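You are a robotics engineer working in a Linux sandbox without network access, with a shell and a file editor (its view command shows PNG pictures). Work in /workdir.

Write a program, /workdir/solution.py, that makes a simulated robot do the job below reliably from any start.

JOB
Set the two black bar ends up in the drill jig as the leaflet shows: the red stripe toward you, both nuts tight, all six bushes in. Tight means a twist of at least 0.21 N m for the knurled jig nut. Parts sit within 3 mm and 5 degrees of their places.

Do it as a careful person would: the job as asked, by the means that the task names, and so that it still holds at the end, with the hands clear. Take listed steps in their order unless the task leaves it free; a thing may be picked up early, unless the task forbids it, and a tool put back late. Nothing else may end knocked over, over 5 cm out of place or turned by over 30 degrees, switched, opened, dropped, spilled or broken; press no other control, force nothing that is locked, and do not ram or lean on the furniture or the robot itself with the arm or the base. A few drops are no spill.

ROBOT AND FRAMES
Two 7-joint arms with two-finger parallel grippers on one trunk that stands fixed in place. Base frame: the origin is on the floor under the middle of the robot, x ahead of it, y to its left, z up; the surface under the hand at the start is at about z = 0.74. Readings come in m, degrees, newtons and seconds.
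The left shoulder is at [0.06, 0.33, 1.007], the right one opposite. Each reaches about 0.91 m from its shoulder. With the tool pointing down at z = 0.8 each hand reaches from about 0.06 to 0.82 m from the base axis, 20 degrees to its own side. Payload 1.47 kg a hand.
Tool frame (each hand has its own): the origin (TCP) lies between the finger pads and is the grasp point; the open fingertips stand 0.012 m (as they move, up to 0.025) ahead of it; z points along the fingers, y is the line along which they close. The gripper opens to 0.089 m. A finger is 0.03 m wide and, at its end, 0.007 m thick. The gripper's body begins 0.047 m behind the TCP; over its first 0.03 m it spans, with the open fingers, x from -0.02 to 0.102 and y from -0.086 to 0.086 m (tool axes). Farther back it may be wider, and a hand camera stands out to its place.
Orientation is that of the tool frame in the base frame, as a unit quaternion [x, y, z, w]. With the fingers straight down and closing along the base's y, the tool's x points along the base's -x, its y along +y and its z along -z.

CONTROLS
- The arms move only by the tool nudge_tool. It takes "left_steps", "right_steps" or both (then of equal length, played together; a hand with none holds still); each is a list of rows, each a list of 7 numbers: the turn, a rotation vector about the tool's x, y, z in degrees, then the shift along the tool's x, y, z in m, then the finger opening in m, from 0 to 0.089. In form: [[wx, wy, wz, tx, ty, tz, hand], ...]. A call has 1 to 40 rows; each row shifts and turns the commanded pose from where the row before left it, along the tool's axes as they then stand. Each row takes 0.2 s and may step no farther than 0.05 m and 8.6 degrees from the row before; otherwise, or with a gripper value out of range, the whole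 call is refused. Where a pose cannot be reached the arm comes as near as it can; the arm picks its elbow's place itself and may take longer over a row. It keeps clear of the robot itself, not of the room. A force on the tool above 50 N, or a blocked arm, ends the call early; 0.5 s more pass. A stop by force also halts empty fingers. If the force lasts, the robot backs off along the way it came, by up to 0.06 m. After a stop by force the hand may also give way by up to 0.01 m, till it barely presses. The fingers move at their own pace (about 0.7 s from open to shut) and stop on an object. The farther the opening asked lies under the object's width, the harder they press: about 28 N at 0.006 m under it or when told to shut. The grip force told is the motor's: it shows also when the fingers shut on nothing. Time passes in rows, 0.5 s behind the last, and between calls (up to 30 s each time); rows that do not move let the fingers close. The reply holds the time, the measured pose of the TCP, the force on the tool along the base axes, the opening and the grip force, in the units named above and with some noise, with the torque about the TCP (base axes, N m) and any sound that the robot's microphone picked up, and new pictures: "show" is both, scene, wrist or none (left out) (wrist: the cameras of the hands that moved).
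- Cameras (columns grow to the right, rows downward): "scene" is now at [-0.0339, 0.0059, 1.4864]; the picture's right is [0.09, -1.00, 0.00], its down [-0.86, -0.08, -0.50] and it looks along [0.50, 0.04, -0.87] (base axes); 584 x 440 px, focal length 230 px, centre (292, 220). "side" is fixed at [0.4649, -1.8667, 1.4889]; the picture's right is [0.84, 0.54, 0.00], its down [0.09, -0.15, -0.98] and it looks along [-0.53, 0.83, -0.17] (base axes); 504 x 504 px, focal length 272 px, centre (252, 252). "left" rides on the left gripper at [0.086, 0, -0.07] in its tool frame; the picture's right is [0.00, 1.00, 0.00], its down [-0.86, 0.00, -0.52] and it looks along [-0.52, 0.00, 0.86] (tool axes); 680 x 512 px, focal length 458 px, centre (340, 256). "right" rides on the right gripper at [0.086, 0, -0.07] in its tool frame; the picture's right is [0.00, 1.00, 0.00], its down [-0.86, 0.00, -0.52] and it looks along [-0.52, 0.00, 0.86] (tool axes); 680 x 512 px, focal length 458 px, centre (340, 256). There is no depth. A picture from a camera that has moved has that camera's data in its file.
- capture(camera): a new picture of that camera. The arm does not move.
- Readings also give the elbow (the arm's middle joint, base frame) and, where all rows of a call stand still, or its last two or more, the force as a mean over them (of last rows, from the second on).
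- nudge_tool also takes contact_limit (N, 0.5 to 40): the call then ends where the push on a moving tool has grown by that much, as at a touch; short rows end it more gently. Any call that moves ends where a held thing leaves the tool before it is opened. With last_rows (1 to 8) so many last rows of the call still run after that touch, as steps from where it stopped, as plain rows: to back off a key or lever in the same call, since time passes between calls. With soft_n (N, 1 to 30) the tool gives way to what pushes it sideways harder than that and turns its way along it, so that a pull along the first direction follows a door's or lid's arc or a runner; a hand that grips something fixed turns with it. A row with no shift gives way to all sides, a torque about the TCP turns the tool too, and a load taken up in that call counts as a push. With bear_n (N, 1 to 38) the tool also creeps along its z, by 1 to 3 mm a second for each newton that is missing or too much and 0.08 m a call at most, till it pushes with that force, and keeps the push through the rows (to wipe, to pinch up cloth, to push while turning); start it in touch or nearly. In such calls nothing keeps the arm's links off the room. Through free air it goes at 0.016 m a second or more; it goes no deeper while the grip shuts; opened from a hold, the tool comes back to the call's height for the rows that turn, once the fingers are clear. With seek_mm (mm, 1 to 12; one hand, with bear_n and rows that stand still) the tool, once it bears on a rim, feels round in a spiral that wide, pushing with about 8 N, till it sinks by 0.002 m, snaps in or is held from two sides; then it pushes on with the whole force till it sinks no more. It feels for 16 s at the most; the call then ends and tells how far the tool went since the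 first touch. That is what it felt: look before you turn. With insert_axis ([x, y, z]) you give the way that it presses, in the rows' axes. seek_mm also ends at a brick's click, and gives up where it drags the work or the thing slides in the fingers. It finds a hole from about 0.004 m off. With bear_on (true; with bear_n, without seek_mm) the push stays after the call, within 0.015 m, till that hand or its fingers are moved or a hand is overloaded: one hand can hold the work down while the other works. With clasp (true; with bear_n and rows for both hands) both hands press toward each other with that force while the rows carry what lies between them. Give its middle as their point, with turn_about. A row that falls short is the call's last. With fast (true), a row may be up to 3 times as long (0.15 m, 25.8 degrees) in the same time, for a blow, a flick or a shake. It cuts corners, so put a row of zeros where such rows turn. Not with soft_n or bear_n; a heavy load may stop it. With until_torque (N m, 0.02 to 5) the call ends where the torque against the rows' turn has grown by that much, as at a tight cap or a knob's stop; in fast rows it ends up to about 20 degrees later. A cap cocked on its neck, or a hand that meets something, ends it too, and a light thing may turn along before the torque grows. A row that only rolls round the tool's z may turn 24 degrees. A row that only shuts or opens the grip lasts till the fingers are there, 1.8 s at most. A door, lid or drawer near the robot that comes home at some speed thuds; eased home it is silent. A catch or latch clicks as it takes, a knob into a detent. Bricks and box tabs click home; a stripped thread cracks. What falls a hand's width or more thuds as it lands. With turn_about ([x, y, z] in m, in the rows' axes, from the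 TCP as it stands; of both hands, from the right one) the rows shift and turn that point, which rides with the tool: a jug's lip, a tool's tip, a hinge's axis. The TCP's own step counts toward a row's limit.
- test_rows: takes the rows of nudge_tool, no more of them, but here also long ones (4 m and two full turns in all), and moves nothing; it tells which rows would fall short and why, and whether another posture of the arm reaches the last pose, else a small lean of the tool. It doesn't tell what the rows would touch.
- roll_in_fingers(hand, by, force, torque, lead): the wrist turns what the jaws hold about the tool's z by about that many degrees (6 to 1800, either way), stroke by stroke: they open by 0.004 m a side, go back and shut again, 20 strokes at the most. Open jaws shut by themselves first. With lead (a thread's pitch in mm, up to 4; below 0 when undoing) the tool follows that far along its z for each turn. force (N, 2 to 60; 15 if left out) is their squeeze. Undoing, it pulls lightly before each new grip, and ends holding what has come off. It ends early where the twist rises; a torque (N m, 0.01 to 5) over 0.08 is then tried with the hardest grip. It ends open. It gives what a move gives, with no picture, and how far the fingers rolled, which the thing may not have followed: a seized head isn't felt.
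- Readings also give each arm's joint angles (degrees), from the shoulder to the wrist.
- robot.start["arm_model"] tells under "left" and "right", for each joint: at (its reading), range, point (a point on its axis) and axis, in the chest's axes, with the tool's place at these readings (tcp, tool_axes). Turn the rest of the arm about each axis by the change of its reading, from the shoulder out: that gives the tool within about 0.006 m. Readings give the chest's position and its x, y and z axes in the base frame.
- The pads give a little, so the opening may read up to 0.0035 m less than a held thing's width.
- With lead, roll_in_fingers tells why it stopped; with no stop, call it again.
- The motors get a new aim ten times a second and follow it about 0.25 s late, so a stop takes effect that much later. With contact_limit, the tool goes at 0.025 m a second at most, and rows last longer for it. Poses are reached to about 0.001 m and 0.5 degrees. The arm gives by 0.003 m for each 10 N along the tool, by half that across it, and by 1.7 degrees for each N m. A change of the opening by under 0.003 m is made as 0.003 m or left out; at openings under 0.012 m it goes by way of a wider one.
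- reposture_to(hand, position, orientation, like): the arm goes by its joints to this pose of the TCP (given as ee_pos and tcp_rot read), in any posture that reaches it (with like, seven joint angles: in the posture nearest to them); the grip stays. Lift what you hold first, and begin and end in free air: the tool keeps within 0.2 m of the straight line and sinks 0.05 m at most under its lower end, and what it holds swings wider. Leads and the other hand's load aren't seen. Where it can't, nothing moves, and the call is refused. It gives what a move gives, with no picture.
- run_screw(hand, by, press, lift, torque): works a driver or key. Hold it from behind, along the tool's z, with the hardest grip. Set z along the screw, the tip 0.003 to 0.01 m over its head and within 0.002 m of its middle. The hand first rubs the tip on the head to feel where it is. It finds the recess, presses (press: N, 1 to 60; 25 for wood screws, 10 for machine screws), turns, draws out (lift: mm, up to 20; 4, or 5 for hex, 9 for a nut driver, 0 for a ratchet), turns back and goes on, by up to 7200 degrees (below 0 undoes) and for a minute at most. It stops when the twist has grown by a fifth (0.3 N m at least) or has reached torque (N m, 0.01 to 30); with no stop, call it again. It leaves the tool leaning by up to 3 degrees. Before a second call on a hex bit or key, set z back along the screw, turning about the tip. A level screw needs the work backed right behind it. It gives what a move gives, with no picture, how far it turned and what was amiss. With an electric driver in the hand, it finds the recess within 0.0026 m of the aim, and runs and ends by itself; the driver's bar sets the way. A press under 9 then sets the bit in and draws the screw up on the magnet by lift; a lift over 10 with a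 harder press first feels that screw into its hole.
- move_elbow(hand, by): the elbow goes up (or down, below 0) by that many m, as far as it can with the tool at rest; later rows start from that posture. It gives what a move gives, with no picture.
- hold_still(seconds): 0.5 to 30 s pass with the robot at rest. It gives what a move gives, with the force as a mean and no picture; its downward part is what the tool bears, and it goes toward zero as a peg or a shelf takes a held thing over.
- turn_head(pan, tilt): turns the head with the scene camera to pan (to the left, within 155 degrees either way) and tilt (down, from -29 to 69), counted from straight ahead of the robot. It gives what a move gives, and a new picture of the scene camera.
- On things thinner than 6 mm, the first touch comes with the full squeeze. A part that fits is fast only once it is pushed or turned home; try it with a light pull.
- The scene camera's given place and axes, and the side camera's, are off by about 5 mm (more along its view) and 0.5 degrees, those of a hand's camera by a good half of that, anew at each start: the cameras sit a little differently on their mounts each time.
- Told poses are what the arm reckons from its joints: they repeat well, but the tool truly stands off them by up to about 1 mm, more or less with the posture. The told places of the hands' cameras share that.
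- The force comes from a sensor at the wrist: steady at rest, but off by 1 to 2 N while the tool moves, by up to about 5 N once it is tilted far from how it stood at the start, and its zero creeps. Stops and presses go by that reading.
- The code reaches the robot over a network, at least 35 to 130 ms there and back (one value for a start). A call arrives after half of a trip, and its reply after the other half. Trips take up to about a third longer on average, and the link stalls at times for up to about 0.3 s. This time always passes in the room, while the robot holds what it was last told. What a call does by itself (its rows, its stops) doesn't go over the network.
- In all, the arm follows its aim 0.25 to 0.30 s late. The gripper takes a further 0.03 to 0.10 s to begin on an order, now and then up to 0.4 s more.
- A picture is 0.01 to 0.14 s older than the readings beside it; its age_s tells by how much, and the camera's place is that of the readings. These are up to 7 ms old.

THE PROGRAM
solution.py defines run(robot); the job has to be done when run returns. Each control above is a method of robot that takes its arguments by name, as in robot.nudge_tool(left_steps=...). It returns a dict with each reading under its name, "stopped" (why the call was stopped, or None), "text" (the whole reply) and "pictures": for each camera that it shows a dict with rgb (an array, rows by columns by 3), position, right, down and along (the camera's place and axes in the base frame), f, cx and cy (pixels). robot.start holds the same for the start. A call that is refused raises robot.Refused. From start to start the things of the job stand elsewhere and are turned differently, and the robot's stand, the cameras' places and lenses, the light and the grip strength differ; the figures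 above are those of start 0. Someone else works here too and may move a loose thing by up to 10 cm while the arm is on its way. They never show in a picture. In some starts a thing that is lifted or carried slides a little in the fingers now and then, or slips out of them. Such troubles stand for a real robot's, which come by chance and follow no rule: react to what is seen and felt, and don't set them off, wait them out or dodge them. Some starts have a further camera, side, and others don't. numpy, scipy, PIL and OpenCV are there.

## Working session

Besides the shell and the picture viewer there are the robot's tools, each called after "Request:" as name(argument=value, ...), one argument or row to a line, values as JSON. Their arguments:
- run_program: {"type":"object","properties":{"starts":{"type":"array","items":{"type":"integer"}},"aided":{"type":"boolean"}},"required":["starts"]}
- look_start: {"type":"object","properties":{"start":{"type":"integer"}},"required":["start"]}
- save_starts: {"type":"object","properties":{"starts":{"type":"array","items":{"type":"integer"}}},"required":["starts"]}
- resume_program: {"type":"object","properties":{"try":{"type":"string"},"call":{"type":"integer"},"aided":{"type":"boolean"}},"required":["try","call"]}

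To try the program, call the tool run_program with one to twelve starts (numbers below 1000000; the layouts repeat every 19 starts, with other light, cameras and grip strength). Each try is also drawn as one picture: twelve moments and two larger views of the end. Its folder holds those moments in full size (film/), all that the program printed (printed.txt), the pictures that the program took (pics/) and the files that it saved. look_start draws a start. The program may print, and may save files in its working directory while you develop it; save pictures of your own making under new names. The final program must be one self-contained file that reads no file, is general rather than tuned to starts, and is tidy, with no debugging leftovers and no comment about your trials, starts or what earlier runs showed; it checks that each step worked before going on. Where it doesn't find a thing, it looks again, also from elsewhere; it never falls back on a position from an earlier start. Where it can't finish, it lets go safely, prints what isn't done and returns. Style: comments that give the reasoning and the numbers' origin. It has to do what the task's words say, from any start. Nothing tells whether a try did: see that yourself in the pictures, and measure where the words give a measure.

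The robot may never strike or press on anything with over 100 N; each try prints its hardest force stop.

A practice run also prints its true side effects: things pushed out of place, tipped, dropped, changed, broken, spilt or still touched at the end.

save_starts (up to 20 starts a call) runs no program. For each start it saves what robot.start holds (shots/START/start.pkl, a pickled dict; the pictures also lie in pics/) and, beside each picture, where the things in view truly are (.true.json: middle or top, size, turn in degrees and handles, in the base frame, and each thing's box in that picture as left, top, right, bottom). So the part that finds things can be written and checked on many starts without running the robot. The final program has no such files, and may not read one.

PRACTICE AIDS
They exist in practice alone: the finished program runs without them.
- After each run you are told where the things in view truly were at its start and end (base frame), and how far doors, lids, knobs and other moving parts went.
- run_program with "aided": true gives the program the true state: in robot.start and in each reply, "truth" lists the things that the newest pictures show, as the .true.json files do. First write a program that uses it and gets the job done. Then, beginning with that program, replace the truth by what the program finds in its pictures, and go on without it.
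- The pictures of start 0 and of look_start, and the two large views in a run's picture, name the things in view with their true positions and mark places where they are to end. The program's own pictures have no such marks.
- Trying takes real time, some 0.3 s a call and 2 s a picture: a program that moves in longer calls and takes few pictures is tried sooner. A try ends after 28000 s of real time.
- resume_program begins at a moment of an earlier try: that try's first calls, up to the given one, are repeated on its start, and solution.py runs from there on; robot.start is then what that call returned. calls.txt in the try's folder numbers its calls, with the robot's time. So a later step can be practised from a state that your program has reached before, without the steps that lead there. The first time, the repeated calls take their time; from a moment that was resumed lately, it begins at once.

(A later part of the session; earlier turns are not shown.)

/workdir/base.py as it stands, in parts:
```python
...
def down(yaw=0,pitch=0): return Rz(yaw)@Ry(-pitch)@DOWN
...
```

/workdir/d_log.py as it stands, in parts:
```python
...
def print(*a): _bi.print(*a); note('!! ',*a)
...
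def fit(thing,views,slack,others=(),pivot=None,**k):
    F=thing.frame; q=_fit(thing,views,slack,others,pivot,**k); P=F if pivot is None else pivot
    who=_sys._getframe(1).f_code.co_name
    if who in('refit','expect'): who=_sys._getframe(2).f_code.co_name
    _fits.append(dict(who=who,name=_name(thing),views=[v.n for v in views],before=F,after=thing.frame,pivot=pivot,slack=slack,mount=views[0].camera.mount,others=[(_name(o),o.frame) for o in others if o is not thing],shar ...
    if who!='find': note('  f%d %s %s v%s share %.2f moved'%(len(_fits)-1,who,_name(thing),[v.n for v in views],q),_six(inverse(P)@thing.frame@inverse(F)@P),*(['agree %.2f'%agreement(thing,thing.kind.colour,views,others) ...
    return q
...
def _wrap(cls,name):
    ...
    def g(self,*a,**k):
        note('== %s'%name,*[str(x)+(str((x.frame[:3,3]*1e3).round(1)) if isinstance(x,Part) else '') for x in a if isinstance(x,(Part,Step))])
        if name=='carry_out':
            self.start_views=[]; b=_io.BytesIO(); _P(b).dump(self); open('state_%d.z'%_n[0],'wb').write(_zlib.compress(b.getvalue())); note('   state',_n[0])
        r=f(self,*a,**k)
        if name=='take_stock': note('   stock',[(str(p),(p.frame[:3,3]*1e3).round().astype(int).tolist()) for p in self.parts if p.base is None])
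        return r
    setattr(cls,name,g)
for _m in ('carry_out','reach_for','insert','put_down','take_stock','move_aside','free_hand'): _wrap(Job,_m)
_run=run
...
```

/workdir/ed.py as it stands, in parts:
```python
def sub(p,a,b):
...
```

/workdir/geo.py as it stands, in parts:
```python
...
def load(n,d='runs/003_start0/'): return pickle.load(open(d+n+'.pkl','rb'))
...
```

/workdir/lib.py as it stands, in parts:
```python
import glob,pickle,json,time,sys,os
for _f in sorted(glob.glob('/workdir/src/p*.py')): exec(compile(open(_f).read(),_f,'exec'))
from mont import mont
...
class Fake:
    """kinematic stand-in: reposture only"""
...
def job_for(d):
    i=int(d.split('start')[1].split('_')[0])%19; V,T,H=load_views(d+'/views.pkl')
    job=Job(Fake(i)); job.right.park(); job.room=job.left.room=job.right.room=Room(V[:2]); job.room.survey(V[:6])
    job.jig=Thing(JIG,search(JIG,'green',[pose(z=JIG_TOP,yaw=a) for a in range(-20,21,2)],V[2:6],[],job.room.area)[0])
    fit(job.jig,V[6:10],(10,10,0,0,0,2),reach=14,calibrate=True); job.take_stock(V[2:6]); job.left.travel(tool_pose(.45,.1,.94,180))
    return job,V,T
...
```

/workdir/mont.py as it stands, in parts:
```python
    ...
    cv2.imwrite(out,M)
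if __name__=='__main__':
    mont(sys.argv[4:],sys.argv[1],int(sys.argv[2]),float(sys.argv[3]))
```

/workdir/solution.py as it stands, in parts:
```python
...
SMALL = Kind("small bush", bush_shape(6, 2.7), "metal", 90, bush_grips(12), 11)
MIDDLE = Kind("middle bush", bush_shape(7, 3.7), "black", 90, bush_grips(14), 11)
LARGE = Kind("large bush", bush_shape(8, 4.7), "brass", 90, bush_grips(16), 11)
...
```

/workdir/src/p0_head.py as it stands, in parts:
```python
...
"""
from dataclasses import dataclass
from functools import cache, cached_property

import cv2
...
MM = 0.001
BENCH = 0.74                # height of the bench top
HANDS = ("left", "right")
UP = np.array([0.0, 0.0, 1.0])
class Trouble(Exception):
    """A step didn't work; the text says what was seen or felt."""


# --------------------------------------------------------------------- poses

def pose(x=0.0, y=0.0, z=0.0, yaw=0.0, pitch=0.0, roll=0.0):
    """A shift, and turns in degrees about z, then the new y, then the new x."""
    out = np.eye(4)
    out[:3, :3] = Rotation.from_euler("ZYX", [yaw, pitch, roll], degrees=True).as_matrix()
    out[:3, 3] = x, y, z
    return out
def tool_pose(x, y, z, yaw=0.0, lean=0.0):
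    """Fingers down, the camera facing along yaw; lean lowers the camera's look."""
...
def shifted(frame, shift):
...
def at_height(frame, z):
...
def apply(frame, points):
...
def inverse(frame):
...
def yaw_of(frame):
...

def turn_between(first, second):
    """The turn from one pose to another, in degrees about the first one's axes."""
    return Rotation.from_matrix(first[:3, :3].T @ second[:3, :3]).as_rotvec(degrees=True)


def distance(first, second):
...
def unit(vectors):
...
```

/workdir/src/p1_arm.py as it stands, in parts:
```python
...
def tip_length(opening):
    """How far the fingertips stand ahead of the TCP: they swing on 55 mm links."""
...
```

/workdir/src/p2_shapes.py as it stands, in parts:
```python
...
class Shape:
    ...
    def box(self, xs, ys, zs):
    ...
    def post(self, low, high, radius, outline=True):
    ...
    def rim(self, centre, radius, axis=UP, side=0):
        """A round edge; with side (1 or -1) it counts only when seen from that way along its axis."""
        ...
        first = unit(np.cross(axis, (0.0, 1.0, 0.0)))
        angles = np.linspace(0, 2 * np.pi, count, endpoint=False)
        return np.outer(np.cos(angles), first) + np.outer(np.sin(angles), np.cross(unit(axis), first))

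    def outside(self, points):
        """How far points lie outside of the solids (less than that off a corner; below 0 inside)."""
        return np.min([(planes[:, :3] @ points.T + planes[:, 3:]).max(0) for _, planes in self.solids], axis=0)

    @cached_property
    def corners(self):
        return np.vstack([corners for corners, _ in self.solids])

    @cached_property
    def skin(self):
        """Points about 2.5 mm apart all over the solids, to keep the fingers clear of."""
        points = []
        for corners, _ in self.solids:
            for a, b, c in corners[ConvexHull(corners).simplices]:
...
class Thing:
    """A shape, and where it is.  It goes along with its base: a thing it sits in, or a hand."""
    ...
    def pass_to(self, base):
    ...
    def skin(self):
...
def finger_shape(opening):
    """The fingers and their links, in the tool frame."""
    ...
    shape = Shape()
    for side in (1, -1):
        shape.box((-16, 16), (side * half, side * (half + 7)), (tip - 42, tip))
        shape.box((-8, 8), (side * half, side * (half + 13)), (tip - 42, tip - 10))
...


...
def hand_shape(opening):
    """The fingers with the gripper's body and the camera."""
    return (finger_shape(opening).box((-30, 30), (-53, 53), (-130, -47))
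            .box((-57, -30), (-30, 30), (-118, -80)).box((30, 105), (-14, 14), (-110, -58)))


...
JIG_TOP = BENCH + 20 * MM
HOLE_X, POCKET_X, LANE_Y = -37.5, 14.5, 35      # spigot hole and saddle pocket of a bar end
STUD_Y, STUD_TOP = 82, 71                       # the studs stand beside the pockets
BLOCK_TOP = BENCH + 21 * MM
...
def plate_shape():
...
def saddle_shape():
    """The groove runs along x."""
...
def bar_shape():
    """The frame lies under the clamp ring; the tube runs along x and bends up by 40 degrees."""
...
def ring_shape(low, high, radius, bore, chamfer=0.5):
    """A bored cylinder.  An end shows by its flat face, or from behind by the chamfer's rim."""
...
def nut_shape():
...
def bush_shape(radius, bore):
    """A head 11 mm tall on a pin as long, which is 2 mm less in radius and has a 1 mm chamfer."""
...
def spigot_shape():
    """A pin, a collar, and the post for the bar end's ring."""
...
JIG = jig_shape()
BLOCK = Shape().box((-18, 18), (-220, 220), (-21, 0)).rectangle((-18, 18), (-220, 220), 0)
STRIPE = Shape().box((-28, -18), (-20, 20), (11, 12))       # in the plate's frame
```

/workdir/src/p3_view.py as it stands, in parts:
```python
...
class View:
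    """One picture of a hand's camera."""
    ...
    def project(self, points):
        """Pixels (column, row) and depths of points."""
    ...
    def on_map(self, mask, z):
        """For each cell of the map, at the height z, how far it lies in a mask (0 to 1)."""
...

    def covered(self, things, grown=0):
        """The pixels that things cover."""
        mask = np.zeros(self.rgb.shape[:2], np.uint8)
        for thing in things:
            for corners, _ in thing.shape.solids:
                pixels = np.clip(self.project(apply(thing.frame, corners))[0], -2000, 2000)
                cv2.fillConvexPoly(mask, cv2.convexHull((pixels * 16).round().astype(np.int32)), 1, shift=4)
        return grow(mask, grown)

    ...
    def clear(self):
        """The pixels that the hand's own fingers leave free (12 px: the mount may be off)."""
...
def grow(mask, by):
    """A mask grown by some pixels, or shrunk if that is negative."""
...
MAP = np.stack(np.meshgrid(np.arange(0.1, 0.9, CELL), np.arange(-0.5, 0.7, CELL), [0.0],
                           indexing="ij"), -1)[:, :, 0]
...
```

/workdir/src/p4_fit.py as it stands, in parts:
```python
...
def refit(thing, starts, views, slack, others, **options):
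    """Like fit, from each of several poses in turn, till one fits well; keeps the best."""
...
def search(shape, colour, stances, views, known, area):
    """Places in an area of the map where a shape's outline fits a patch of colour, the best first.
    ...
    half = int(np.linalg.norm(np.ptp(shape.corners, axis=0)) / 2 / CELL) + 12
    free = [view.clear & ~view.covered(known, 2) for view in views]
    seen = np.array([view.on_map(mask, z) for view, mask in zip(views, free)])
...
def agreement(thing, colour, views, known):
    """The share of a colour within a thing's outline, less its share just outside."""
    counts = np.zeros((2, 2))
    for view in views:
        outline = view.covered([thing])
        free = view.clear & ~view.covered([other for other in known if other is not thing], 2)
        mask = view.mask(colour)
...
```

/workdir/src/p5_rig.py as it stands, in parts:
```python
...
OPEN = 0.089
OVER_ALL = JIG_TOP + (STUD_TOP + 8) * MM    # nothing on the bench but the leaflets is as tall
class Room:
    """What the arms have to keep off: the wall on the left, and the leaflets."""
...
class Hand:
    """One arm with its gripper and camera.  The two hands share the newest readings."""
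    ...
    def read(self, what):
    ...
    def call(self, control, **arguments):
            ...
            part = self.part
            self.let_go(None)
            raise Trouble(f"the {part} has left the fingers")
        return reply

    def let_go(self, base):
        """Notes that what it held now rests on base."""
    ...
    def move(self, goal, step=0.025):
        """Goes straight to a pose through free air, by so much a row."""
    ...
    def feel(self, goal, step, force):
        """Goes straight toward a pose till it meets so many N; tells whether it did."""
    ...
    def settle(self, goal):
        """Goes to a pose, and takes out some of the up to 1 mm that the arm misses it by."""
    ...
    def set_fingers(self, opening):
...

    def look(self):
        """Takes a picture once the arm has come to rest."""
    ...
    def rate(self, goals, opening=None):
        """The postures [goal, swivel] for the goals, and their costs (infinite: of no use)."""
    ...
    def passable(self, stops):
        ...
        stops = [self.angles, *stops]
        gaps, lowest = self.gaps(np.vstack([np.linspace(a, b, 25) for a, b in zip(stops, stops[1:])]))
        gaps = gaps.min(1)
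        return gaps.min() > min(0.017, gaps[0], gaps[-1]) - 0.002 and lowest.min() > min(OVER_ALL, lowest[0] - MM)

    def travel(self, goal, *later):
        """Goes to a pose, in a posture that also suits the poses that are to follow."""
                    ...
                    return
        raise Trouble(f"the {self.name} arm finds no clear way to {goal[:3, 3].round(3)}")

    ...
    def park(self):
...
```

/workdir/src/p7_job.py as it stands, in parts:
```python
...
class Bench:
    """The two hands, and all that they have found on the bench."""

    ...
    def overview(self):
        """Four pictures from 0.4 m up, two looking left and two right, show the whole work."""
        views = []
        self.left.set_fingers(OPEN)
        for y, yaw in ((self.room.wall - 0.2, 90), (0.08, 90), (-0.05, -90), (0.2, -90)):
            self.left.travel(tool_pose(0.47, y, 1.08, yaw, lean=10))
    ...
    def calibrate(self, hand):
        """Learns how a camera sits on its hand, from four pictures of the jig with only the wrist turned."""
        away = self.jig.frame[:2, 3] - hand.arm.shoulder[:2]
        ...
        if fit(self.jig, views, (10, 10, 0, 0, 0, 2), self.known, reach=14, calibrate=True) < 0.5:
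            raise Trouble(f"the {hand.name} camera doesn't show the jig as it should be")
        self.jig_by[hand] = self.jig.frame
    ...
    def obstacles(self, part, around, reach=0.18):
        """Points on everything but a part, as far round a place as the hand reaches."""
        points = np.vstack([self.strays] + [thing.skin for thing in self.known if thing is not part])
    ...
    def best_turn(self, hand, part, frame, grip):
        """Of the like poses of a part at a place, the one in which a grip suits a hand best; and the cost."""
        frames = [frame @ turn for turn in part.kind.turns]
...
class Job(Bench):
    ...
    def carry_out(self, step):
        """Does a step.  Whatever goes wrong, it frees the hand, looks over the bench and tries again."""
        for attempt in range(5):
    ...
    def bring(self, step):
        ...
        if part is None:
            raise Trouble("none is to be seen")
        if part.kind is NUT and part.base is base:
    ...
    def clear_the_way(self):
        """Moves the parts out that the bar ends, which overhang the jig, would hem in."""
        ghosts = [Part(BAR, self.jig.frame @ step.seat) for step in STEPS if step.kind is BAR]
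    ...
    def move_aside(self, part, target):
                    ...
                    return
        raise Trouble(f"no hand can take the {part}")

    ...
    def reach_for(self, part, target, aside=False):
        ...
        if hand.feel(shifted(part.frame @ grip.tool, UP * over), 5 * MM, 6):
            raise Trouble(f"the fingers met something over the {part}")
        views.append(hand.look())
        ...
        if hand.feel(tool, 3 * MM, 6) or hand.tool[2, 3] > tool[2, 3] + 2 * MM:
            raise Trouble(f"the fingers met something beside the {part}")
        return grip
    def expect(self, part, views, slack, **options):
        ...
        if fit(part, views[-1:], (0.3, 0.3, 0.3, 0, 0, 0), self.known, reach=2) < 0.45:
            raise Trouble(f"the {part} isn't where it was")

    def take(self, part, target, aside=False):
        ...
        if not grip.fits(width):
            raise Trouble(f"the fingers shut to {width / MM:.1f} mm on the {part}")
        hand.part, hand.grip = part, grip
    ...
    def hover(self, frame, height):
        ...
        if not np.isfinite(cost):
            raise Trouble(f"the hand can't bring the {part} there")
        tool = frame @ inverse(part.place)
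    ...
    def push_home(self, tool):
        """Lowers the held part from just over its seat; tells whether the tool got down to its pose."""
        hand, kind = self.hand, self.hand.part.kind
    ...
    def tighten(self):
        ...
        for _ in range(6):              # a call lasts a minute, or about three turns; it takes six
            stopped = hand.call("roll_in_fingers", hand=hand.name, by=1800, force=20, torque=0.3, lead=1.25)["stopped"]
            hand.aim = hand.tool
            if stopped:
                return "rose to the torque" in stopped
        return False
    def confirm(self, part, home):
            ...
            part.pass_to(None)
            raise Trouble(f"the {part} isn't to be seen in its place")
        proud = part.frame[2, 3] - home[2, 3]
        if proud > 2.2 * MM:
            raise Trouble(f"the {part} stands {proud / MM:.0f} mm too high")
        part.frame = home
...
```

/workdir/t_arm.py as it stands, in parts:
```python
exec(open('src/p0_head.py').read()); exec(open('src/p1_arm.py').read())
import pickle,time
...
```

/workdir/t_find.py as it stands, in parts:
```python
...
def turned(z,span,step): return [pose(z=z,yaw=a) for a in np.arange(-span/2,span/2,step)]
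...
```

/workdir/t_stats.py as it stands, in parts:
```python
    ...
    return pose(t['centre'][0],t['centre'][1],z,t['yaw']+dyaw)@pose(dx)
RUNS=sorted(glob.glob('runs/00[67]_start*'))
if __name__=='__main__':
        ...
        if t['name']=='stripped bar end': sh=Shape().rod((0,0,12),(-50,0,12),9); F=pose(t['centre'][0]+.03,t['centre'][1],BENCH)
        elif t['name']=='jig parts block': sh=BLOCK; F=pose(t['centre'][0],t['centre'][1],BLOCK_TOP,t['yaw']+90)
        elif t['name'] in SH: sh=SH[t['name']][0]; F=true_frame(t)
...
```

```bash
cd /workdir && cp -r src src_v2 && cat > src/p6_parts.py <<'EOF'
# ----------------------------------------------------------------- the parts

@dataclass
class Grip:
    """A way to hold a part."""
    width: float            # between the pads
    tool: np.ndarray        # the tool, in the part's frame
    pinch: np.ndarray       # the middle of the contact, in the tool's frame
    cost: float

    @property
    def wide(self):
        """The opening on the way there and back: 3.5 mm to spare on either side."""
        return self.width + 7 * MM

    @property
    def shut(self):
        """The opening that gives the full squeeze."""
        return self.width - 7 * MM

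    def fits(self, opening):
        """Whether the part is between the pads, which give by up to 3.5 mm."""
        return -4.5 * MM < opening - self.width < 1.5 * MM

    def suits(self, frame):
        """Whether, on a part so placed, the hand is off the bench and its fingers are about level."""
        tool = frame @ self.tool
        return abs(tool[2, 1]) < 0.35 and lowest(hand_shape(self.wide), tool) > BENCH + 0.3 * MM


ASIDE = 5               # the cost of a grip that serves only to set a part down elsewhere
ROUND = 15              # a round part is tried from every 15 degrees


def pinch(width, z, yaw=0, x=0, y=0, lean=0, off=0, depth=5, cost=0):
    """A grip on a point of a part, which lies depth behind the fingertips and off from their middle (mm)."""
    contact = pose(off * MM, 0, tip_length(width * MM) - depth * MM)
    return Grip(width * MM, tool_pose(x * MM, y * MM, z * MM, yaw, lean) @ inverse(contact), contact, cost)


@dataclass(eq=False)
class Kind:
    name: str
    shape: Shape
    colour: str
    repeats: int                # it is the same after every so many degrees about its z
    grips: list
    depth: float                # mm from where it enters its seat to where it is let go,
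    stop: float = 0.0           # and from there to where it is home
    rests: tuple = ((0, 0),)    # pitch and roll when it stands as it should, and when it has fallen over
    tumbles: tuple = ()         # width, z and yaw of the grips by which it is stood up again

    @cached_property
    def turns(self):
        return [pose(yaw=yaw) for yaw in range(0, 360, self.repeats)]

    @cached_property
    def leant_grips(self):
        """Taken with the hand leant one way and set down with it leant the other, a part is turned over."""
        grips = [pinch(width, z, yaw, lean=lean, off=side * off, depth=4, cost=ASIDE + off / 4)
                 for width, z, yaw in self.tumbles for lean in range(5, 360, 10)
                 for off in (2, 5, 8, 11) for side in (1, -1)]
        return [grip for grip in grips
                if hand_shape(grip.width + 2 * MM).outside(apply(inverse(grip.tool), self.shape.skin)).min() > 0]

    def stances(self, rest, z, step):
        """Its poses in one of its ways to rest at the height z, with the yaw in steps."""
        tilt = pose(pitch=rest[0], roll=rest[1])
        span = self.repeats if upright(tilt) else 360
        return [pose(z=z - lowest(self.shape, tilt), yaw=yaw) @ tilt for yaw in range(0, span, step)]


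def bush(name, radius, bore, colour):
    """A bush looks round, but its pin goes into the plate only within 15 degrees of every quarter turn.

    The pads hold it 8 mm off their middle, which keeps them clear of its neighbour.
    """
    return Kind(name, bush_shape(radius, bore), colour, 90,
                [pinch(2 * radius, 18, yaw, off=-8) for yaw in range(0, 90, 15)], 11,
                rests=((0, 0), (90, 0), (180, 0)), tumbles=((2 * radius, 19.5, 0),))


# On its side a spigot rests on its collar and its post's end.
SPIGOT = Kind("spigot", spigot_shape(), "metal", ROUND, [pinch(22, 35)], 16,
              rests=((0, 0), (101.3, 0), (180, 0)), tumbles=((22, 40, 0),))
# In its pocket a saddle can be held only by its ends: beside it stands a stud.
SADDLE = Kind("saddle", saddle_shape(), "metal", 180, [pinch(30, 16, 90), pinch(44, 21, cost=ASIDE)], 8,
              rests=((0, 0), (90, 0), (0, 90), (180, 0)), tumbles=((44, 17, 0), (44, 11, 0), (30, 14, 90)))
# Held by the ring, a bar end is put on the spigot most exactly.
BAR = Kind("bar end", bar_shape(), "black", 360,
           [grip for yaw in (0, 180) for grip in (pinch(32.6, 11, yaw), pinch(22, 10, yaw, x=60, cost=ASIDE))], 22,
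           rests=((1.3, 0),))
SLEEVE = Kind("sleeve", ring_shape(0, 35, 10, 5), "red", ROUND, [pinch(20, 27)], STUD_TOP,
              rests=((0, 0), (90, 0)), tumbles=((20, 25, 0),))
PLATE = Kind("bridge plate", plate_shape(), "metal", 360,
             [pinch(56, 8, yaw, y=y, cost=abs(y) / 10) for y in range(-30, 31, 10) for yaw in (90, -90)], STUD_TOP - 35)
# A washer is so thin that the fingertips reach past it where they can; it then drops the last 2 mm.
WASHER = Kind("washer", ring_shape(0, 5, 11.5, 5), "metal", ROUND, [pinch(23, 4), pinch(23, 5.6, cost=2)],
              STUD_TOP - 49, stop=2)
# A nut slides down its stud to where the thread begins.
NUT = Kind("nut", nut_shape(), "black", ROUND, [pinch(29.5, 11)], STUD_TOP - 60, stop=8,
           rests=((0, 0), (90, 0), (180, 0)), tumbles=((29.5, 14, 0), (29.5, 8, 0)))
BUSHES = SMALL, MIDDLE, LARGE = (bush("small bush", 6, 2.7, "metal"), bush("middle bush", 7, 3.7, "black"),
                                 bush("large bush", 8, 4.7, "brass"))

# What stands in the parts block: how far from its middle, either way, and how high over its top (mm).
IN_BLOCK = {SPIGOT: (150, -15), WASHER: (205, 9), SMALL: (100, -10), MIDDLE: (60, -10), LARGE: (20, -10)}


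@dataclass(eq=False)
class Step:
    """Putting a part in its seat (in the jig's frame, or for a bush in the plate's), or tightening it there."""
    kind: Kind
    seat: np.ndarray
    tighten: bool = False

    def __str__(self):
        side = {-1: "right ", 0: "", 1: "left "}[np.sign(self.seat[1, 3])]
        return f"{'tighten' if self.tighten else 'put in'} the {side}{self.kind.name}"


def pair(kind, x, y, z, yaw=0):
    return [Step(kind, pose(x * MM, side * y * MM, z * MM, yaw)) for side in (1, -1)]


# In the leaflet's order (mm).  The first nut is gone over again, in case the second one has eased it.
# The small bushes lie farthest from the stripe; all fit 45 degrees off the way they stand in the block.
NUTS = pair(NUT, POCKET_X, STUD_Y, 52)
STEPS = [*pair(SPIGOT, HOLE_X, LANE_Y, -16), *pair(SADDLE, POCKET_X, LANE_Y, -8), *pair(BAR, HOLE_X, LANE_Y, 10.3),
         *pair(SLEEVE, POCKET_X, STUD_Y, 0), Step(PLATE, pose(POCKET_X * MM, 0, 35 * MM)),
         *pair(WASHER, POCKET_X, STUD_Y, 47), *NUTS, *[Step(NUT, NUTS[i].seat, tighten=True) for i in (0, 1, 0)],
         *pair(SMALL, 18, LANE_Y, 1, 45), *pair(MIDDLE, 0, LANE_Y, 1, 45), *pair(LARGE, -18, LANE_Y, 1, 45)]


class Part(Thing):
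    def __init__(self, kind, frame, base=None, askew=0):
        super().__init__(kind.shape, frame, base)
        self.kind = kind
        self.askew = askew          # by how many degrees it may be tilted otherwise than is thought

    def __str__(self):
        return self.kind.name

    def fit(self, views, across, yaw, known, **options):
        """Fits it where it rests, from so many mm and degrees off; gives the share of its edges met."""
        slack = (across, across, 0.5 + self.askew / 3, self.askew, self.askew, yaw)
        return fit(self, views, slack, known, pivot=pose(*self.frame[:3, 3]), **options)


def find(kind, views, known, grounds, fallen=False):
    """The best match for a kind of part among what isn't known yet, or None.

    grounds are heights, each with an area of the map.  The share of edges met times the
    agreement in colour is 0.4 to 1 for a true part, and 0.25 at most for what only resembles one.
    """
    best = (0.3, None)
    for (z, area), rest in product(grounds, kind.rests if fallen else kind.rests[:1]):
        for frame in search(kind.shape, kind.colour, kind.stances(rest, z, 4), views, known, area)[:4]:
            part = Part(kind, frame, askew=3 * fallen)
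            if kind is PLATE:           # only the stripe tells its front from its back
                part.frame = max((frame, frame @ pose(yaw=180)),
                                 key=lambda turned: agreement(Thing(STRIPE, turned), "red", views, []))
            score = part.fit(views, 3, 4, known) * agreement(part, kind.colour, views, known)
            if score > best[0]:
                best = score, part
    return best[1]


def colour_met(part, frames, views):
    """For each of some poses of a part, how much of its colour the pictures show at its top."""
    core = part.shape.skin[part.shape.skin[:, 2] > part.shape.corners[:, 2].max() - 8 * MM] * (0.8, 0.8, 1)
    scores = np.zeros(len(frames))
    for view in views:
        pixels = view.project(np.array([apply(frame, core) for frame in frames]))[0].astype(np.float32)
        mask = view.mask(part.kind.colour).astype(np.float32)
        scores += cv2.remap(mask, pixels[..., 0], pixels[..., 1], cv2.INTER_LINEAR).mean(1)
    return scores


def strays(views, known, area):
    """Points in whatever else stands on the bench (nothing there is over 75 mm tall)."""
    plain = [view.mask("bench") & ~view.mask("beech") for view in views]
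    other = [grow(grow(view.clear & ~bench & ~view.covered(known, 4), -3), 3) for view, bench in zip(views, plain)]
    points, standing = [], area
    for z in BENCH + np.arange(2, 76, 4) * MM:
        standing = standing & np.any([view.on_map(mask, z) > 0.5 for view, mask in zip(views, other)], axis=0)
        standing &= np.all([view.on_map(grow(grow(mask, -4), 4), z) < 0.5 for view, mask in zip(views, plain)], axis=0)
        points.append(MAP[standing] + UP * z)
    return np.vstack(points)
EOF
cat > src/p7_bench.py <<'EOF'
# --------------------------------------------------------- knowing the bench

CARRY = 0.91            # the TCP's height on the way: the longest part then clears the studs by 20 mm


class Bench:
    """The two hands, and all that they have found on the bench."""

    def __init__(self, robot):
        readings = dict(robot.start)
        self.left, self.right = self.hands = [Hand(robot, name, readings) for name in HANDS]
        self.start_views = [hand.view(robot.start) for hand in self.hands]
        self.room = Room(self.start_views)
        for hand, other in zip(self.hands, self.hands[::-1]):
            hand.room, hand.other = self.room, other
        self.hand = self.left           # the one at work; the other is parked
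        self.jig = self.block = None
        self.jig_by = {}                # where each arm reckons the jig to be
        self.todo = list(STEPS)
        self.parts = []                 # those that are still to go in
        self.seated = []
        self.strays = np.zeros((0, 3))
        self.vacant = None              # the area in which nothing else stood at first

    @property
    def known(self):
        return [thing for thing in (self.jig, self.block, *self.parts, *self.seated) if thing]

    @property
    def plate(self):
        """The bridge plate, once it is on the jig."""
        return next((part for part in self.seated if part.kind is PLATE), None)

    def survey(self, attempt, fallen):
        """Looks over the bench and finds what is on it.  fallen is a kind of part that may lie anyhow."""
        self.change_to(self.left)
        views = self.overview(attempt)
        if self.left not in self.jig_by:
            self.room.survey(views + self.start_views)
            stances = [pose(z=JIG_TOP, yaw=yaw) for yaw in range(-20, 21, 2)]
            self.jig = Thing(JIG, self.locate("jig", JIG, "green", stances, views, []))
            self.calibrate()
        self.parts = [part for part in self.parts if part.base not in (None, self.block)]
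        self.find_block(views)
        for kind in sorted((PLATE, BAR, SLEEVE, SADDLE, NUT, *IN_BLOCK), key=lambda kind: kind is fallen):
            for _ in range(self.missing(kind)):
                part = (self.find_fallen(kind, views) if kind is fallen
                        else find(kind, views, self.known, [(BENCH, self.room.area)]))
                if part:
                    self.parts.append(part)
        self.strays = strays(views, self.known, self.room.area)
        if self.vacant is None:
            taken = cKDTree(self.strays[:, :2]).query(MAP[..., :2], distance_upper_bound=3 * MM)[0] < 1
            self.vacant = self.room.area & ~taken

    def overview(self, attempt):
        """Four pictures from 0.4 m up, two looking left and two right, show the whole work.

        What they have missed may show from farther ahead or farther back.
        """
        self.left.set_fingers(OPEN)
        spots = ((self.room.wall - 0.2, 90), (0.08, 90), (-0.05, -90), (0.2, -90))
        rows = (0.47, *((), (), (0.6,), (0.33,))[attempt % 4])
        return self.views_from([tool_pose(x, y, 1.08, yaw, lean=10) for x in rows for y, yaw in spots])

    def views_from(self, tools):
        """Pictures from those of some poses that the hand can get to."""
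        views = []
        for tool in tools:
            with suppress(OutOfReach):
                self.hand.travel(tool)
                views.append(self.hand.look())
        return views

    def locate(self, name, shape, colour, stances, views, known):
        frames = search(shape, colour, stances, views, known, self.room.area)
        if not frames:
            raise Trouble(f"the {name} isn't to be seen")
        return frames[0]

    def change_to(self, hand):
        if hand.other.at_work:
            hand.other.park()
        self.hand = hand
        if hand in self.jig_by:
            self.jig.frame = self.jig_by[hand]
        elif self.jig_by:
            self.calibrate()

    def calibrate(self):
        """Learns how a camera sits on its hand, from four pictures of the jig with only the wrist turned."""
        hand = self.hand
        away = self.jig.frame[:2, 3] - hand.arm.shoulder[:2]
        spot = hand.arm.shoulder[:2] + unit(away) * min(np.linalg.norm(away), 0.64)
        yaw = np.degrees(np.arctan2(away[1], away[0]))      # there the wrist would be at its stop
        views = self.views_from([tool_pose(*spot, 0.94, yaw + turn) for turn in (45, 135, 225, 315)])
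        if len(views) < 3 or fit(self.jig, views, (10, 10, 0, 0, 0, 2), self.known, reach=14, calibrate=True) < 0.5:
            raise Trouble(f"the {hand.name} camera doesn't show the jig as it should be")
        self.jig_by[hand] = self.jig.frame

    def find_block(self, views):
        """Finds the parts block, and what stands in it."""
        stances = [pose(z=BLOCK_TOP, yaw=yaw) for yaw in range(-20, 21)]
        block = self.block = Thing(BLOCK, self.locate("parts block", BLOCK, "beech", stances, views, [self.jig]))
        parts = [Part(kind, block.frame @ pose(0, side * y * MM, z * MM), block)
                 for kind, (y, z) in IN_BLOCK.items() for side in (1, -1)]
        fit(block, views, (3, 0, 0.5, 0, 0, 2), self.known + parts, reach=10)
        # The washers hide its ends, so the colours of what stands in it tell its place lengthwise.
        shifts = np.arange(-40, 41)
        frames = [block.frame @ pose(y=y * MM) for y in shifts]
        scores = np.array([colour_met(part, [frame @ part.place for frame in frames], views) for part in parts])
        best = np.argmax(scores.sum(0) - 0.01 * np.abs(shifts))
        block.frame = frames[best]
        for index in np.argsort(-scores[:, best]):
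            # A full place scores 0.7 or more, an empty one 0.
            if scores[index, best] > 0.35 and self.missing(parts[index].kind):
                self.parts.append(parts[index])

    def find_fallen(self, kind, views):
        """Finds a part in any of its ways to lie, on the bench or on a thing, and looks at it from close by."""
        grounds = [(BENCH, self.room.area if self.vacant is None else self.vacant)]
        for thing, top in ((self.jig, 0), (self.block, 0), (self.plate, 12 * MM)):
            if thing:
                z = thing.frame[2, 3] + top
                cells = apply(inverse(thing.frame), MAP.reshape(-1, 3) + UP * z)
                grounds.append((z, thing.shape.outside(cells).reshape(MAP.shape[:2]) < 3 * MM))
        part = find(kind, views, self.known, grounds, fallen=True)
        if part is None:
            return None
        middle = part.skin.mean(0) * (1, 1, 0)
        close = self.views_from([shifted(tool_pose(0, 0, 0.88, yaw), middle) for yaw in (45, 165, 285)])
        near = np.linalg.norm(MAP - middle, axis=2) < 0.12
        return find(kind, close or views, self.known, [(z, area & near) for z, area in grounds], fallen=True)

    def missing(self, kind):
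        wanted = sum(step.kind is kind and not step.tighten for step in self.todo)
        return wanted - sum(part.kind is kind for part in self.parts)

    # Choosing how to take hold

    def obstacles(self, part, around, reach=0.26):
        """Points on everything but a part, as far round a place as the hand reaches."""
        points = np.vstack([self.strays] + [thing.skin for thing in self.known if thing is not part])
        return points[np.linalg.norm(points[:, :2] - around[:2, 3], axis=1) < reach]

    def best_turn(self, hand, part, frame, grip):
        """Of the like poses of a part at a place, the one in which a grip suits a hand best; and the cost."""
        frames = [frame @ turn for turn in part.kind.turns if grip.suits(frame @ turn)]
        points, shape = self.obstacles(part, frame), hand_shape(grip.wide)
        gaps = np.array([shape.gap(apply(inverse(turned @ grip.tool), points)) for turned in frames])
        frames, gaps = np.array(frames)[gaps > 0.5 * MM], gaps[gaps > 0.5 * MM]
        if len(frames) == 0:
            return np.inf, None
        tools = list(frames @ grip.tool)
        angles, costs = hand.rate(tools + [at_height(tool, CARRY) for tool in tools], grip.wide)
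        costs = costs.reshape(2, len(tools), -1).max(0) + 0.1 * np.abs(angles[:len(tools), :, 6] - hand.angles[6])
        costs = costs.min(1) + 6 * np.exp(-gaps / (3 * MM))
        return costs.min(), frames[costs.argmin()]

    def holds(self, part, source, target, aside=False):
        """The ways to take a part that may do for a target too, the best first: cost, hand, grip and like pose."""
        kind, holds = part.kind, []
        for grip in kind.grips if upright(source) and upright(target) else kind.leant_grips:
            if (aside or grip.cost < ASIDE) and all(any(grip.suits(frame @ turn) for turn in kind.turns)
                                                    for frame in (source, target)):
                for hand in self.hands:
                    cost, frame = self.best_turn(hand, part, source, grip)
                    # A change of hands takes time, and the right one has farther to reach.
                    cost += grip.cost + 3 * (hand is not self.hand) + (hand is self.right)
                    if np.isfinite(cost):
                        holds.append((cost, hand, grip, frame))
        return sorted(holds, key=lambda hold: hold[0])

    def choose(self, part, holds, target):
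        """The hand, grip and like pose of the hold that is best with a target, or None."""
        best = (np.inf, None)
        for cost, hand, grip, frame in holds:
            if cost < best[0]:
                cost += self.best_turn(hand, part, target, grip)[0]
            if cost < best[0]:
                best = cost, (hand, grip, frame)
        return best[1]

    def plan(self, part, source, target, aside=False):
        return self.choose(part, self.holds(part, source, target, aside), target)

    def free_spots(self, part, rest):
        """Forty poses for a part on the bench: the roomiest, and of those the nearest to the jig, first."""
        ghosts = [apply(self.jig.frame @ step.seat, BAR.shape.skin) for step in STEPS if step.kind is BAR]
        taken = cKDTree(np.vstack([self.obstacles(part, self.jig.frame, 1), *ghosts,
                                   MAP[grow(self.room.area, 16) & ~grow(self.room.area, 15)]])[:, :2])
        cells = MAP[::10, ::10][self.room.area[::10, ::10]]
        spots = []
        for stance in part.kind.stances(rest, BENCH, 45):
            outline = apply(stance, part.shape.skin[::len(part.shape.skin) // 60])
            room = taken.query((cells[:, None] + outline)[..., :2])[0].min(1)
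            costs = 0.1 * np.linalg.norm(cells[:, :2] - self.jig.frame[:2, 3], axis=1) - np.minimum(room, 0.05)
            costs[room < 0.01] = np.inf
            while np.isfinite(costs.min()):
                cell = cells[costs.argmin()]
                spots.append((costs.min(), shifted(stance, cell)))
                costs[np.linalg.norm(cells - cell, axis=1) < 0.05] = np.inf
        return [frame for _, frame in sorted(spots, key=lambda spot: spot[0])[:40]]
EOF
git mv 2>/dev/null; rm src/p7_job.py; cat > src/p8_job.py <<'EOF'
# ------------------------------------------------------------------- the job

# Where a part is tried in turn: mm toward the shoulder, mm to the side, and degrees about its axis.
TRIES = [(0, 0, 0), (0, 0, 0), (0.7, 0, 0), (0, 0.7, 0), (0, -0.7, 0), (-0.8, 0, 0), (1.2, 1, 0), (1.2, -1, 0)]
BUSH_TRIES = [(0, 0, turn) for turn in (0, 30, -30, 0, 15, -15)]
LEEWAY = 2.2 * MM       # a part that is home is seen up to 1.5 mm higher


class Job(Bench):
    def work(self):
        while self.todo:
            self.carry_out(self.todo[0])
            del self.todo[0]

    def carry_out(self, step):
        """Does a step.  Whatever goes wrong, it frees the hand, looks over the bench and tries again."""
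        fallen = None
        for attempt in range(7):
            try:
                if attempt:
                    self.free_hand()
                if attempt or self.vacant is None:
                    self.survey(attempt, fallen)
                if step.kind is BAR:
                    self.clear_the_way()
                return self.tighten(step) if step.tighten else self.bring(step)
            except Trouble as trouble:
                print(f"Trying to {step}: {trouble}.")
                if attempt or isinstance(trouble, Lost):
                    fallen = step.kind
        raise Trouble(f"there is no way to {step}")

    def bring(self, step):
        # One that is stuck in its seat comes first.  Of two loose ones, the one
        # that lies farther left goes to the left side, which is done first.
        base = self.plate if step.kind in BUSHES else self.jig
        part = max((part for part in self.parts if part.kind is step.kind),
                   key=lambda part: (part.base is base, part.frame[1, 3]), default=None)
        if part is None:
            raise Trouble("none is to be seen")
        seat = shifted(step.seat, UP * part.kind.stop * MM)
        for _ in range(3):              # one that is upside down is laid on its side before it is stood up
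            choice = self.plan(part, part.frame, base.frame @ seat)
            if choice:
                break
            self.move_aside(part, base.frame @ seat)
        else:
            raise Trouble(f"no hand can take the {part}")
        self.take(part, *choice)
        try:
            self.insert(base, seat)
        except Lost:                    # if it slipped out over its seat, it may have fallen into it
            if np.linalg.norm((part.frame - base.frame @ seat)[:2, 3]) > 5 * MM:
                raise
            part.pass_to(base)
            part.place = pose(*seat[:3, 3], yaw_of(part.place))
        self.withdraw(choice[1])
        self.confirm(part, (base.frame @ step.seat)[2, 3], part.kind.stop * MM)
        self.parts.remove(part)
        self.seated.append(part)

    def tighten(self, step):
        """Runs a nut down its thread (M8, 1.25 mm a turn) to 0.3 N m, which is well over the 0.21 asked for."""
        nut = min(self.seated, key=lambda part: distance(part.frame, self.jig.frame @ step.seat))
        choice = self.plan(nut, nut.frame, nut.frame)
        if choice is None:
            raise Trouble("no hand can reach it")
        self.reach_for(nut, *choice)
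        hand, stopped = self.hand, None
        for _ in range(6):              # a call lasts a minute, or about three turns; it takes six
            stopped = hand.call("roll_in_fingers", hand=hand.name, by=1800, force=20, torque=0.3, lead=1.25)["stopped"]
            hand.aim = hand.tool
            if stopped:
                break
        self.withdraw(choice[1])
        self.confirm(nut, (self.jig.frame @ step.seat)[2, 3], 0)
        if "rose to the torque" not in (stopped or ""):
            raise Trouble(f"it doesn't take the torque ({stopped})")

    def confirm(self, part, z, allowed):
        """Sees that a part is at most so much above its home at the height z; else notes where it is."""
        home = at_height(part.frame, z)
        starts = [shifted(home, UP * up * MM) for up in range(0, 13, 3)]
        for _ in range(2):              # from close by, and then from higher up
            share = refit(part, starts, [self.hand.look()], (0.6, 0.6, 1.5, 1.5, 1.5, 1), self.known, reach=8)
            self.rise()
            if share > 0.5:
                break
        note("   seen", round(share, 2), ((inverse(home) @ part.frame)[:3, 3] / MM).round(2), turn_between(home, part.frame).round(1))
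        if share <= 0.5:
            part.frame = home
            self.lose(part)
            raise Lost(f"the {part} isn't to be seen in its place")
        proud = part.frame[2, 3] - z
        if proud > allowed + LEEWAY:
            part.askew = 3
            raise Trouble(f"the {part} stands {proud / MM:.0f} mm too high")
        part.frame, part.askew = shifted(home, UP * proud * (proud > LEEWAY)), 0

    def lose(self, part):
        """The next survey is to look for a part anew."""
        if part in self.parts:
            part.pass_to(None)

    # Making room

    def clear_the_way(self):
        """Moves the parts out that the bar ends, which overhang the jig, would hem in."""
        ghosts = [Part(BAR, self.jig.frame @ step.seat) for step in STEPS if step.kind is BAR]
        points = np.vstack([ghost.skin for ghost in ghosts])
        for part in [part for part in self.parts if part.base is None and part.kind is not BAR]:
            if np.linalg.norm(points[:, :2] - part.frame[:2, 3], axis=1).min() < 0.09:
                self.parts += ghosts
                hemmed_in = not self.holds(part, part.frame, part.frame)
                del self.parts[-2:]
                if hemmed_in and self.holds(part, part.frame, part.frame, aside=True):
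                    self.move_aside(part, at_height(self.jig.frame, OVER_ALL))

    def move_aside(self, part, target):
        """Stands a part up at a free place, from where it can be taken to its target.

        If that can't be done in one go, it is laid on its side where it can be stood up.
        """
        for rest in part.kind.rests[:2]:
            spots = self.free_spots(part, rest)
            holds = self.holds(part, part.frame, spots[0], aside=True) if spots else []
            for spot in spots:
                choice = self.choose(part, holds, spot)
                onward = target if upright(spot) else pose(*spot[:2, 3], BENCH, yaw_of(spot @ pose(pitch=-rest[0])))
                if choice and self.plan(part, spot, onward, aside=not upright(spot)):
                    self.take(part, *choice)
                    self.put_down(spot)
                    return
        raise Trouble(f"no hand can take the {part}")

    # Taking

    def reach_for(self, part, hand, grip, frame):
        """Brings a hand's open fingers round a part, which is taken to be in the like pose frame."""
        part.frame = frame
        self.change_to(hand)
        tool = part.frame @ grip.tool
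        hand.set_fingers(grip.wide)
        hand.travel(at_height(tool, CARRY), tool)
        # Look from 90 mm up, and again with the fingertips 8 mm over it.
        up = unit(UP - tool[:3, 1] * tool[2, 1])
        over = part.skin[:, 2].max() + 8 * MM - lowest(finger_shape(grip.wide), tool)
        views = []
        for height, slack, reach in ((0.09, 4, 14), (over, 1, 6)):
            if hand.feel(shifted(part.frame @ grip.tool, up * height), 5 * MM, 6):
                raise Trouble(f"the fingers met something over the {part}")
            views.append(hand.look())
            part.fit(views, slack, slack, self.known, reach=reach)
            # It has to show in the newest picture: someone may have moved it in between.
            if fit(part, views[-1:], (0.3, 0.3, 0.3, 0, 0, 0), self.known, reach=2) < 0.45:
                self.lose(part)
                raise Trouble(f"the {part} isn't where it was")
        tool = part.frame @ grip.tool
        hand.move(shifted(tool, up * over))
        hand.feel(tool, 3 * MM, 6)
        if hand.tool[2, 3] > tool[2, 3] + 2 * MM:
            raise Trouble(f"the fingers met something beside the {part}")

    def take(self, part, hand, grip, frame):
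        self.reach_for(part, hand, grip, frame)
        width = hand.set_fingers(grip.shut)
        if not grip.fits(width):
            raise Trouble(f"the fingers shut to {width / MM:.1f} mm on the {part}")
        hand.part, hand.grip = part, grip
        part.pass_to(hand)
        part.place = shifted(part.place, (0, -(part.place @ grip.tool)[1, 3], 0))    # the pads have centred it
        hand.move(shifted(hand.aim, UP * 18 * MM), 4 * MM)
        self.rise()

    def rise(self):
        if self.hand.aim[2, 3] < CARRY - MM:
            self.hand.move(at_height(self.hand.aim, CARRY))

    # Setting down

    def carry(self, frame, height):
        """Brings the held part so many mm over a place.

        Gives the like pose that the hand holds it for, and whether it met something on its way down.
        """
        hand, part = self.hand, self.hand.part
        cost, frame = self.best_turn(hand, part, frame, hand.grip)
        if not np.isfinite(cost):
            raise OutOfReach(f"the hand can't bring the {part} there")
        tool = frame @ inverse(part.place)
        above = shifted(tool, UP * height * MM)
        if distance(hand.aim, above) > 5 * MM or np.linalg.norm(turn_between(hand.aim, above)) > 5:
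            self.rise()
            hand.travel(at_height(tool, CARRY), tool)
        return frame, hand.feel(above, 5 * MM, 6)

    def see_hold(self, view):
        """A part may have slid down between the pads, or swung about the line between them; tells if it is found."""
        hand, part = self.hand, self.hand.part
        pads, before = hand.tool @ hand.grip.pinch, part.frame
        starts = [shifted(pads @ pose(pitch=pitch) @ inverse(pads) @ before, UP * -slid * MM)
                  for pitch in (0, 6, -6, 12, -12) for slid in (0, 3, 6, -3)]
        found = refit(part, starts, [view], (0.5, 0.3, 1.2, 0.5, 2, 0.7), self.known, pivot=pads, reach=8) > 0.45
        if not found:
            part.frame = before
        return found

    def insert(self, base, seat):
        """Puts the held part into its seat; if it sticks, draws it out and tries anew."""
        hand, part = self.hand, self.hand.part
        height = part.kind.depth + 10
        for inward, aside, turn in BUSH_TRIES if part.kind in BUSHES else TRIES:
            with suppress(OutOfReach):
                frame, touched = self.carry(base.frame @ seat @ pose(yaw=turn), height)
                place, view = inverse(base.frame) @ frame, hand.look()
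                if touched or not self.see_hold(view):
                    raise Trouble(f"the {part} isn't in the fingers as it was, or something is in its way")
                self.see_base(base, view)
                # A push makes the arm give way outward, so it starts 0.3 mm toward the shoulder.
                toward = unit((hand.arm.shoulder - frame[:3, 3]) * (1, 1, 0))
                shift = (0.3 + inward) * toward + aside * np.cross(UP, toward)
                tool = shifted(base.frame @ place @ inverse(part.place), shift * MM)
                if self.push_home(tool):
                    hand.let_go(base)
                    part.place = place
                    return
                hand.move(shifted(hand.aim, UP * 8 * MM), 2 * MM)
                hand.move(shifted(tool, UP * height * MM), 4 * MM)
        raise Trouble(f"the {part} doesn't go in")

    def see_base(self, base, view):
        """The tool stands off its told pose by up to 1 mm, by posture: so the seat is found in this very one."""
        hand, above = self.hand, self.hand.aim
        if hand.part.kind is PLATE:     # it hides the jig, which has to be seen from beside it
            hand.move(shifted(above, base.frame[:3, :3] @ (-0.08, 0, 0.02)))
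            view = hand.look()
        share = fit(base, [view], (1, 1, 0.5, 0, 0, 0.3), self.known)
        if hand.aim is not above:
            hand.move(above)
        if share < 0.45:
            raise Trouble(f"the place for the {hand.part} doesn't look as it should")

    def push_home(self, tool):
        """Lowers the held part from just over its seat; tells whether the tool got down to its pose."""
        hand, kind = self.hand, self.hand.part.kind
        force = 8 if kind is NUT else 12

        def short():
            return (hand.tool[2, 3] - tool[2, 3]) / MM

        hand.settle(shifted(tool, UP * (kind.depth + 2.5) * MM))
        # Aimed 5 mm into the seat, the arm pushes with about 8 N if the part stays on the rim.
        hand.feel(shifted(tool, UP * (kind.depth - 5) * MM), 1.5 * MM, force)
        note("   mouth", round(short() - kind.depth, 2), hand.read("force"))
        if short() > kind.depth - 3 and kind not in BUSHES:
            # On a chamfer, giving way to the side (0.2 mm for each N) lets it slide in.
            tool = shifted(tool, np.clip(0.2 * hand.read("force") * (1, 1, 0), -1, 1) * MM)
            hand.feel(shifted(tool, UP * (kind.depth - 6) * MM), 1 * MM, force)
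            note("   gave", round(short() - kind.depth, 2), hand.read("force"))
        if short() > kind.depth - 3:
            return False
        if short() < 7 or not hand.feel(shifted(tool, UP * 4 * MM), 3 * MM, force):
            hand.feel(shifted(tool, UP * -4 * MM), 1.5 * MM, force)
        note("   home", round(short(), 2), hand.read("force"))
        return short() < 2.5

    def put_down(self, spot):
        """Sets the held part down at a free spot on the bench."""
        hand, part, grip = self.hand, self.hand.part, self.hand.grip
        frame, touched = self.carry(spot, 20)
        if not touched:
            if self.see_hold(hand.look()):
                hand.move(shifted(frame @ inverse(part.place), UP * 5 * MM), 4 * MM)
            hand.feel(at_height(hand.aim, (frame @ inverse(part.place))[2, 3] - 8 * MM), 1 * MM, 2.5)
        hand.let_go(None)
        part.frame, part.askew = frame, 0
        self.withdraw(grip)
        self.rise()

    def withdraw(self, grip):
        self.hand.set_fingers(grip.wide)
        self.hand.move(shifted(self.hand.aim, UP * 25 * MM), 5 * MM)

    def free_hand(self):
        """Sets down what the hand holds, the way it hangs in the fingers, and lifts the hand clear."""
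        hand, part = self.hand, self.hand.part
        if part:
            self.rise()
            hanging = inverse(hand.grip.tool)
            for rest in part.kind.rests:
                for spot in self.free_spots(part, rest):
                    if hand.part and np.isfinite(self.best_turn(hand, part, spot, hand.grip)[0]):
                        with suppress(OutOfReach):
                            self.put_down(spot)
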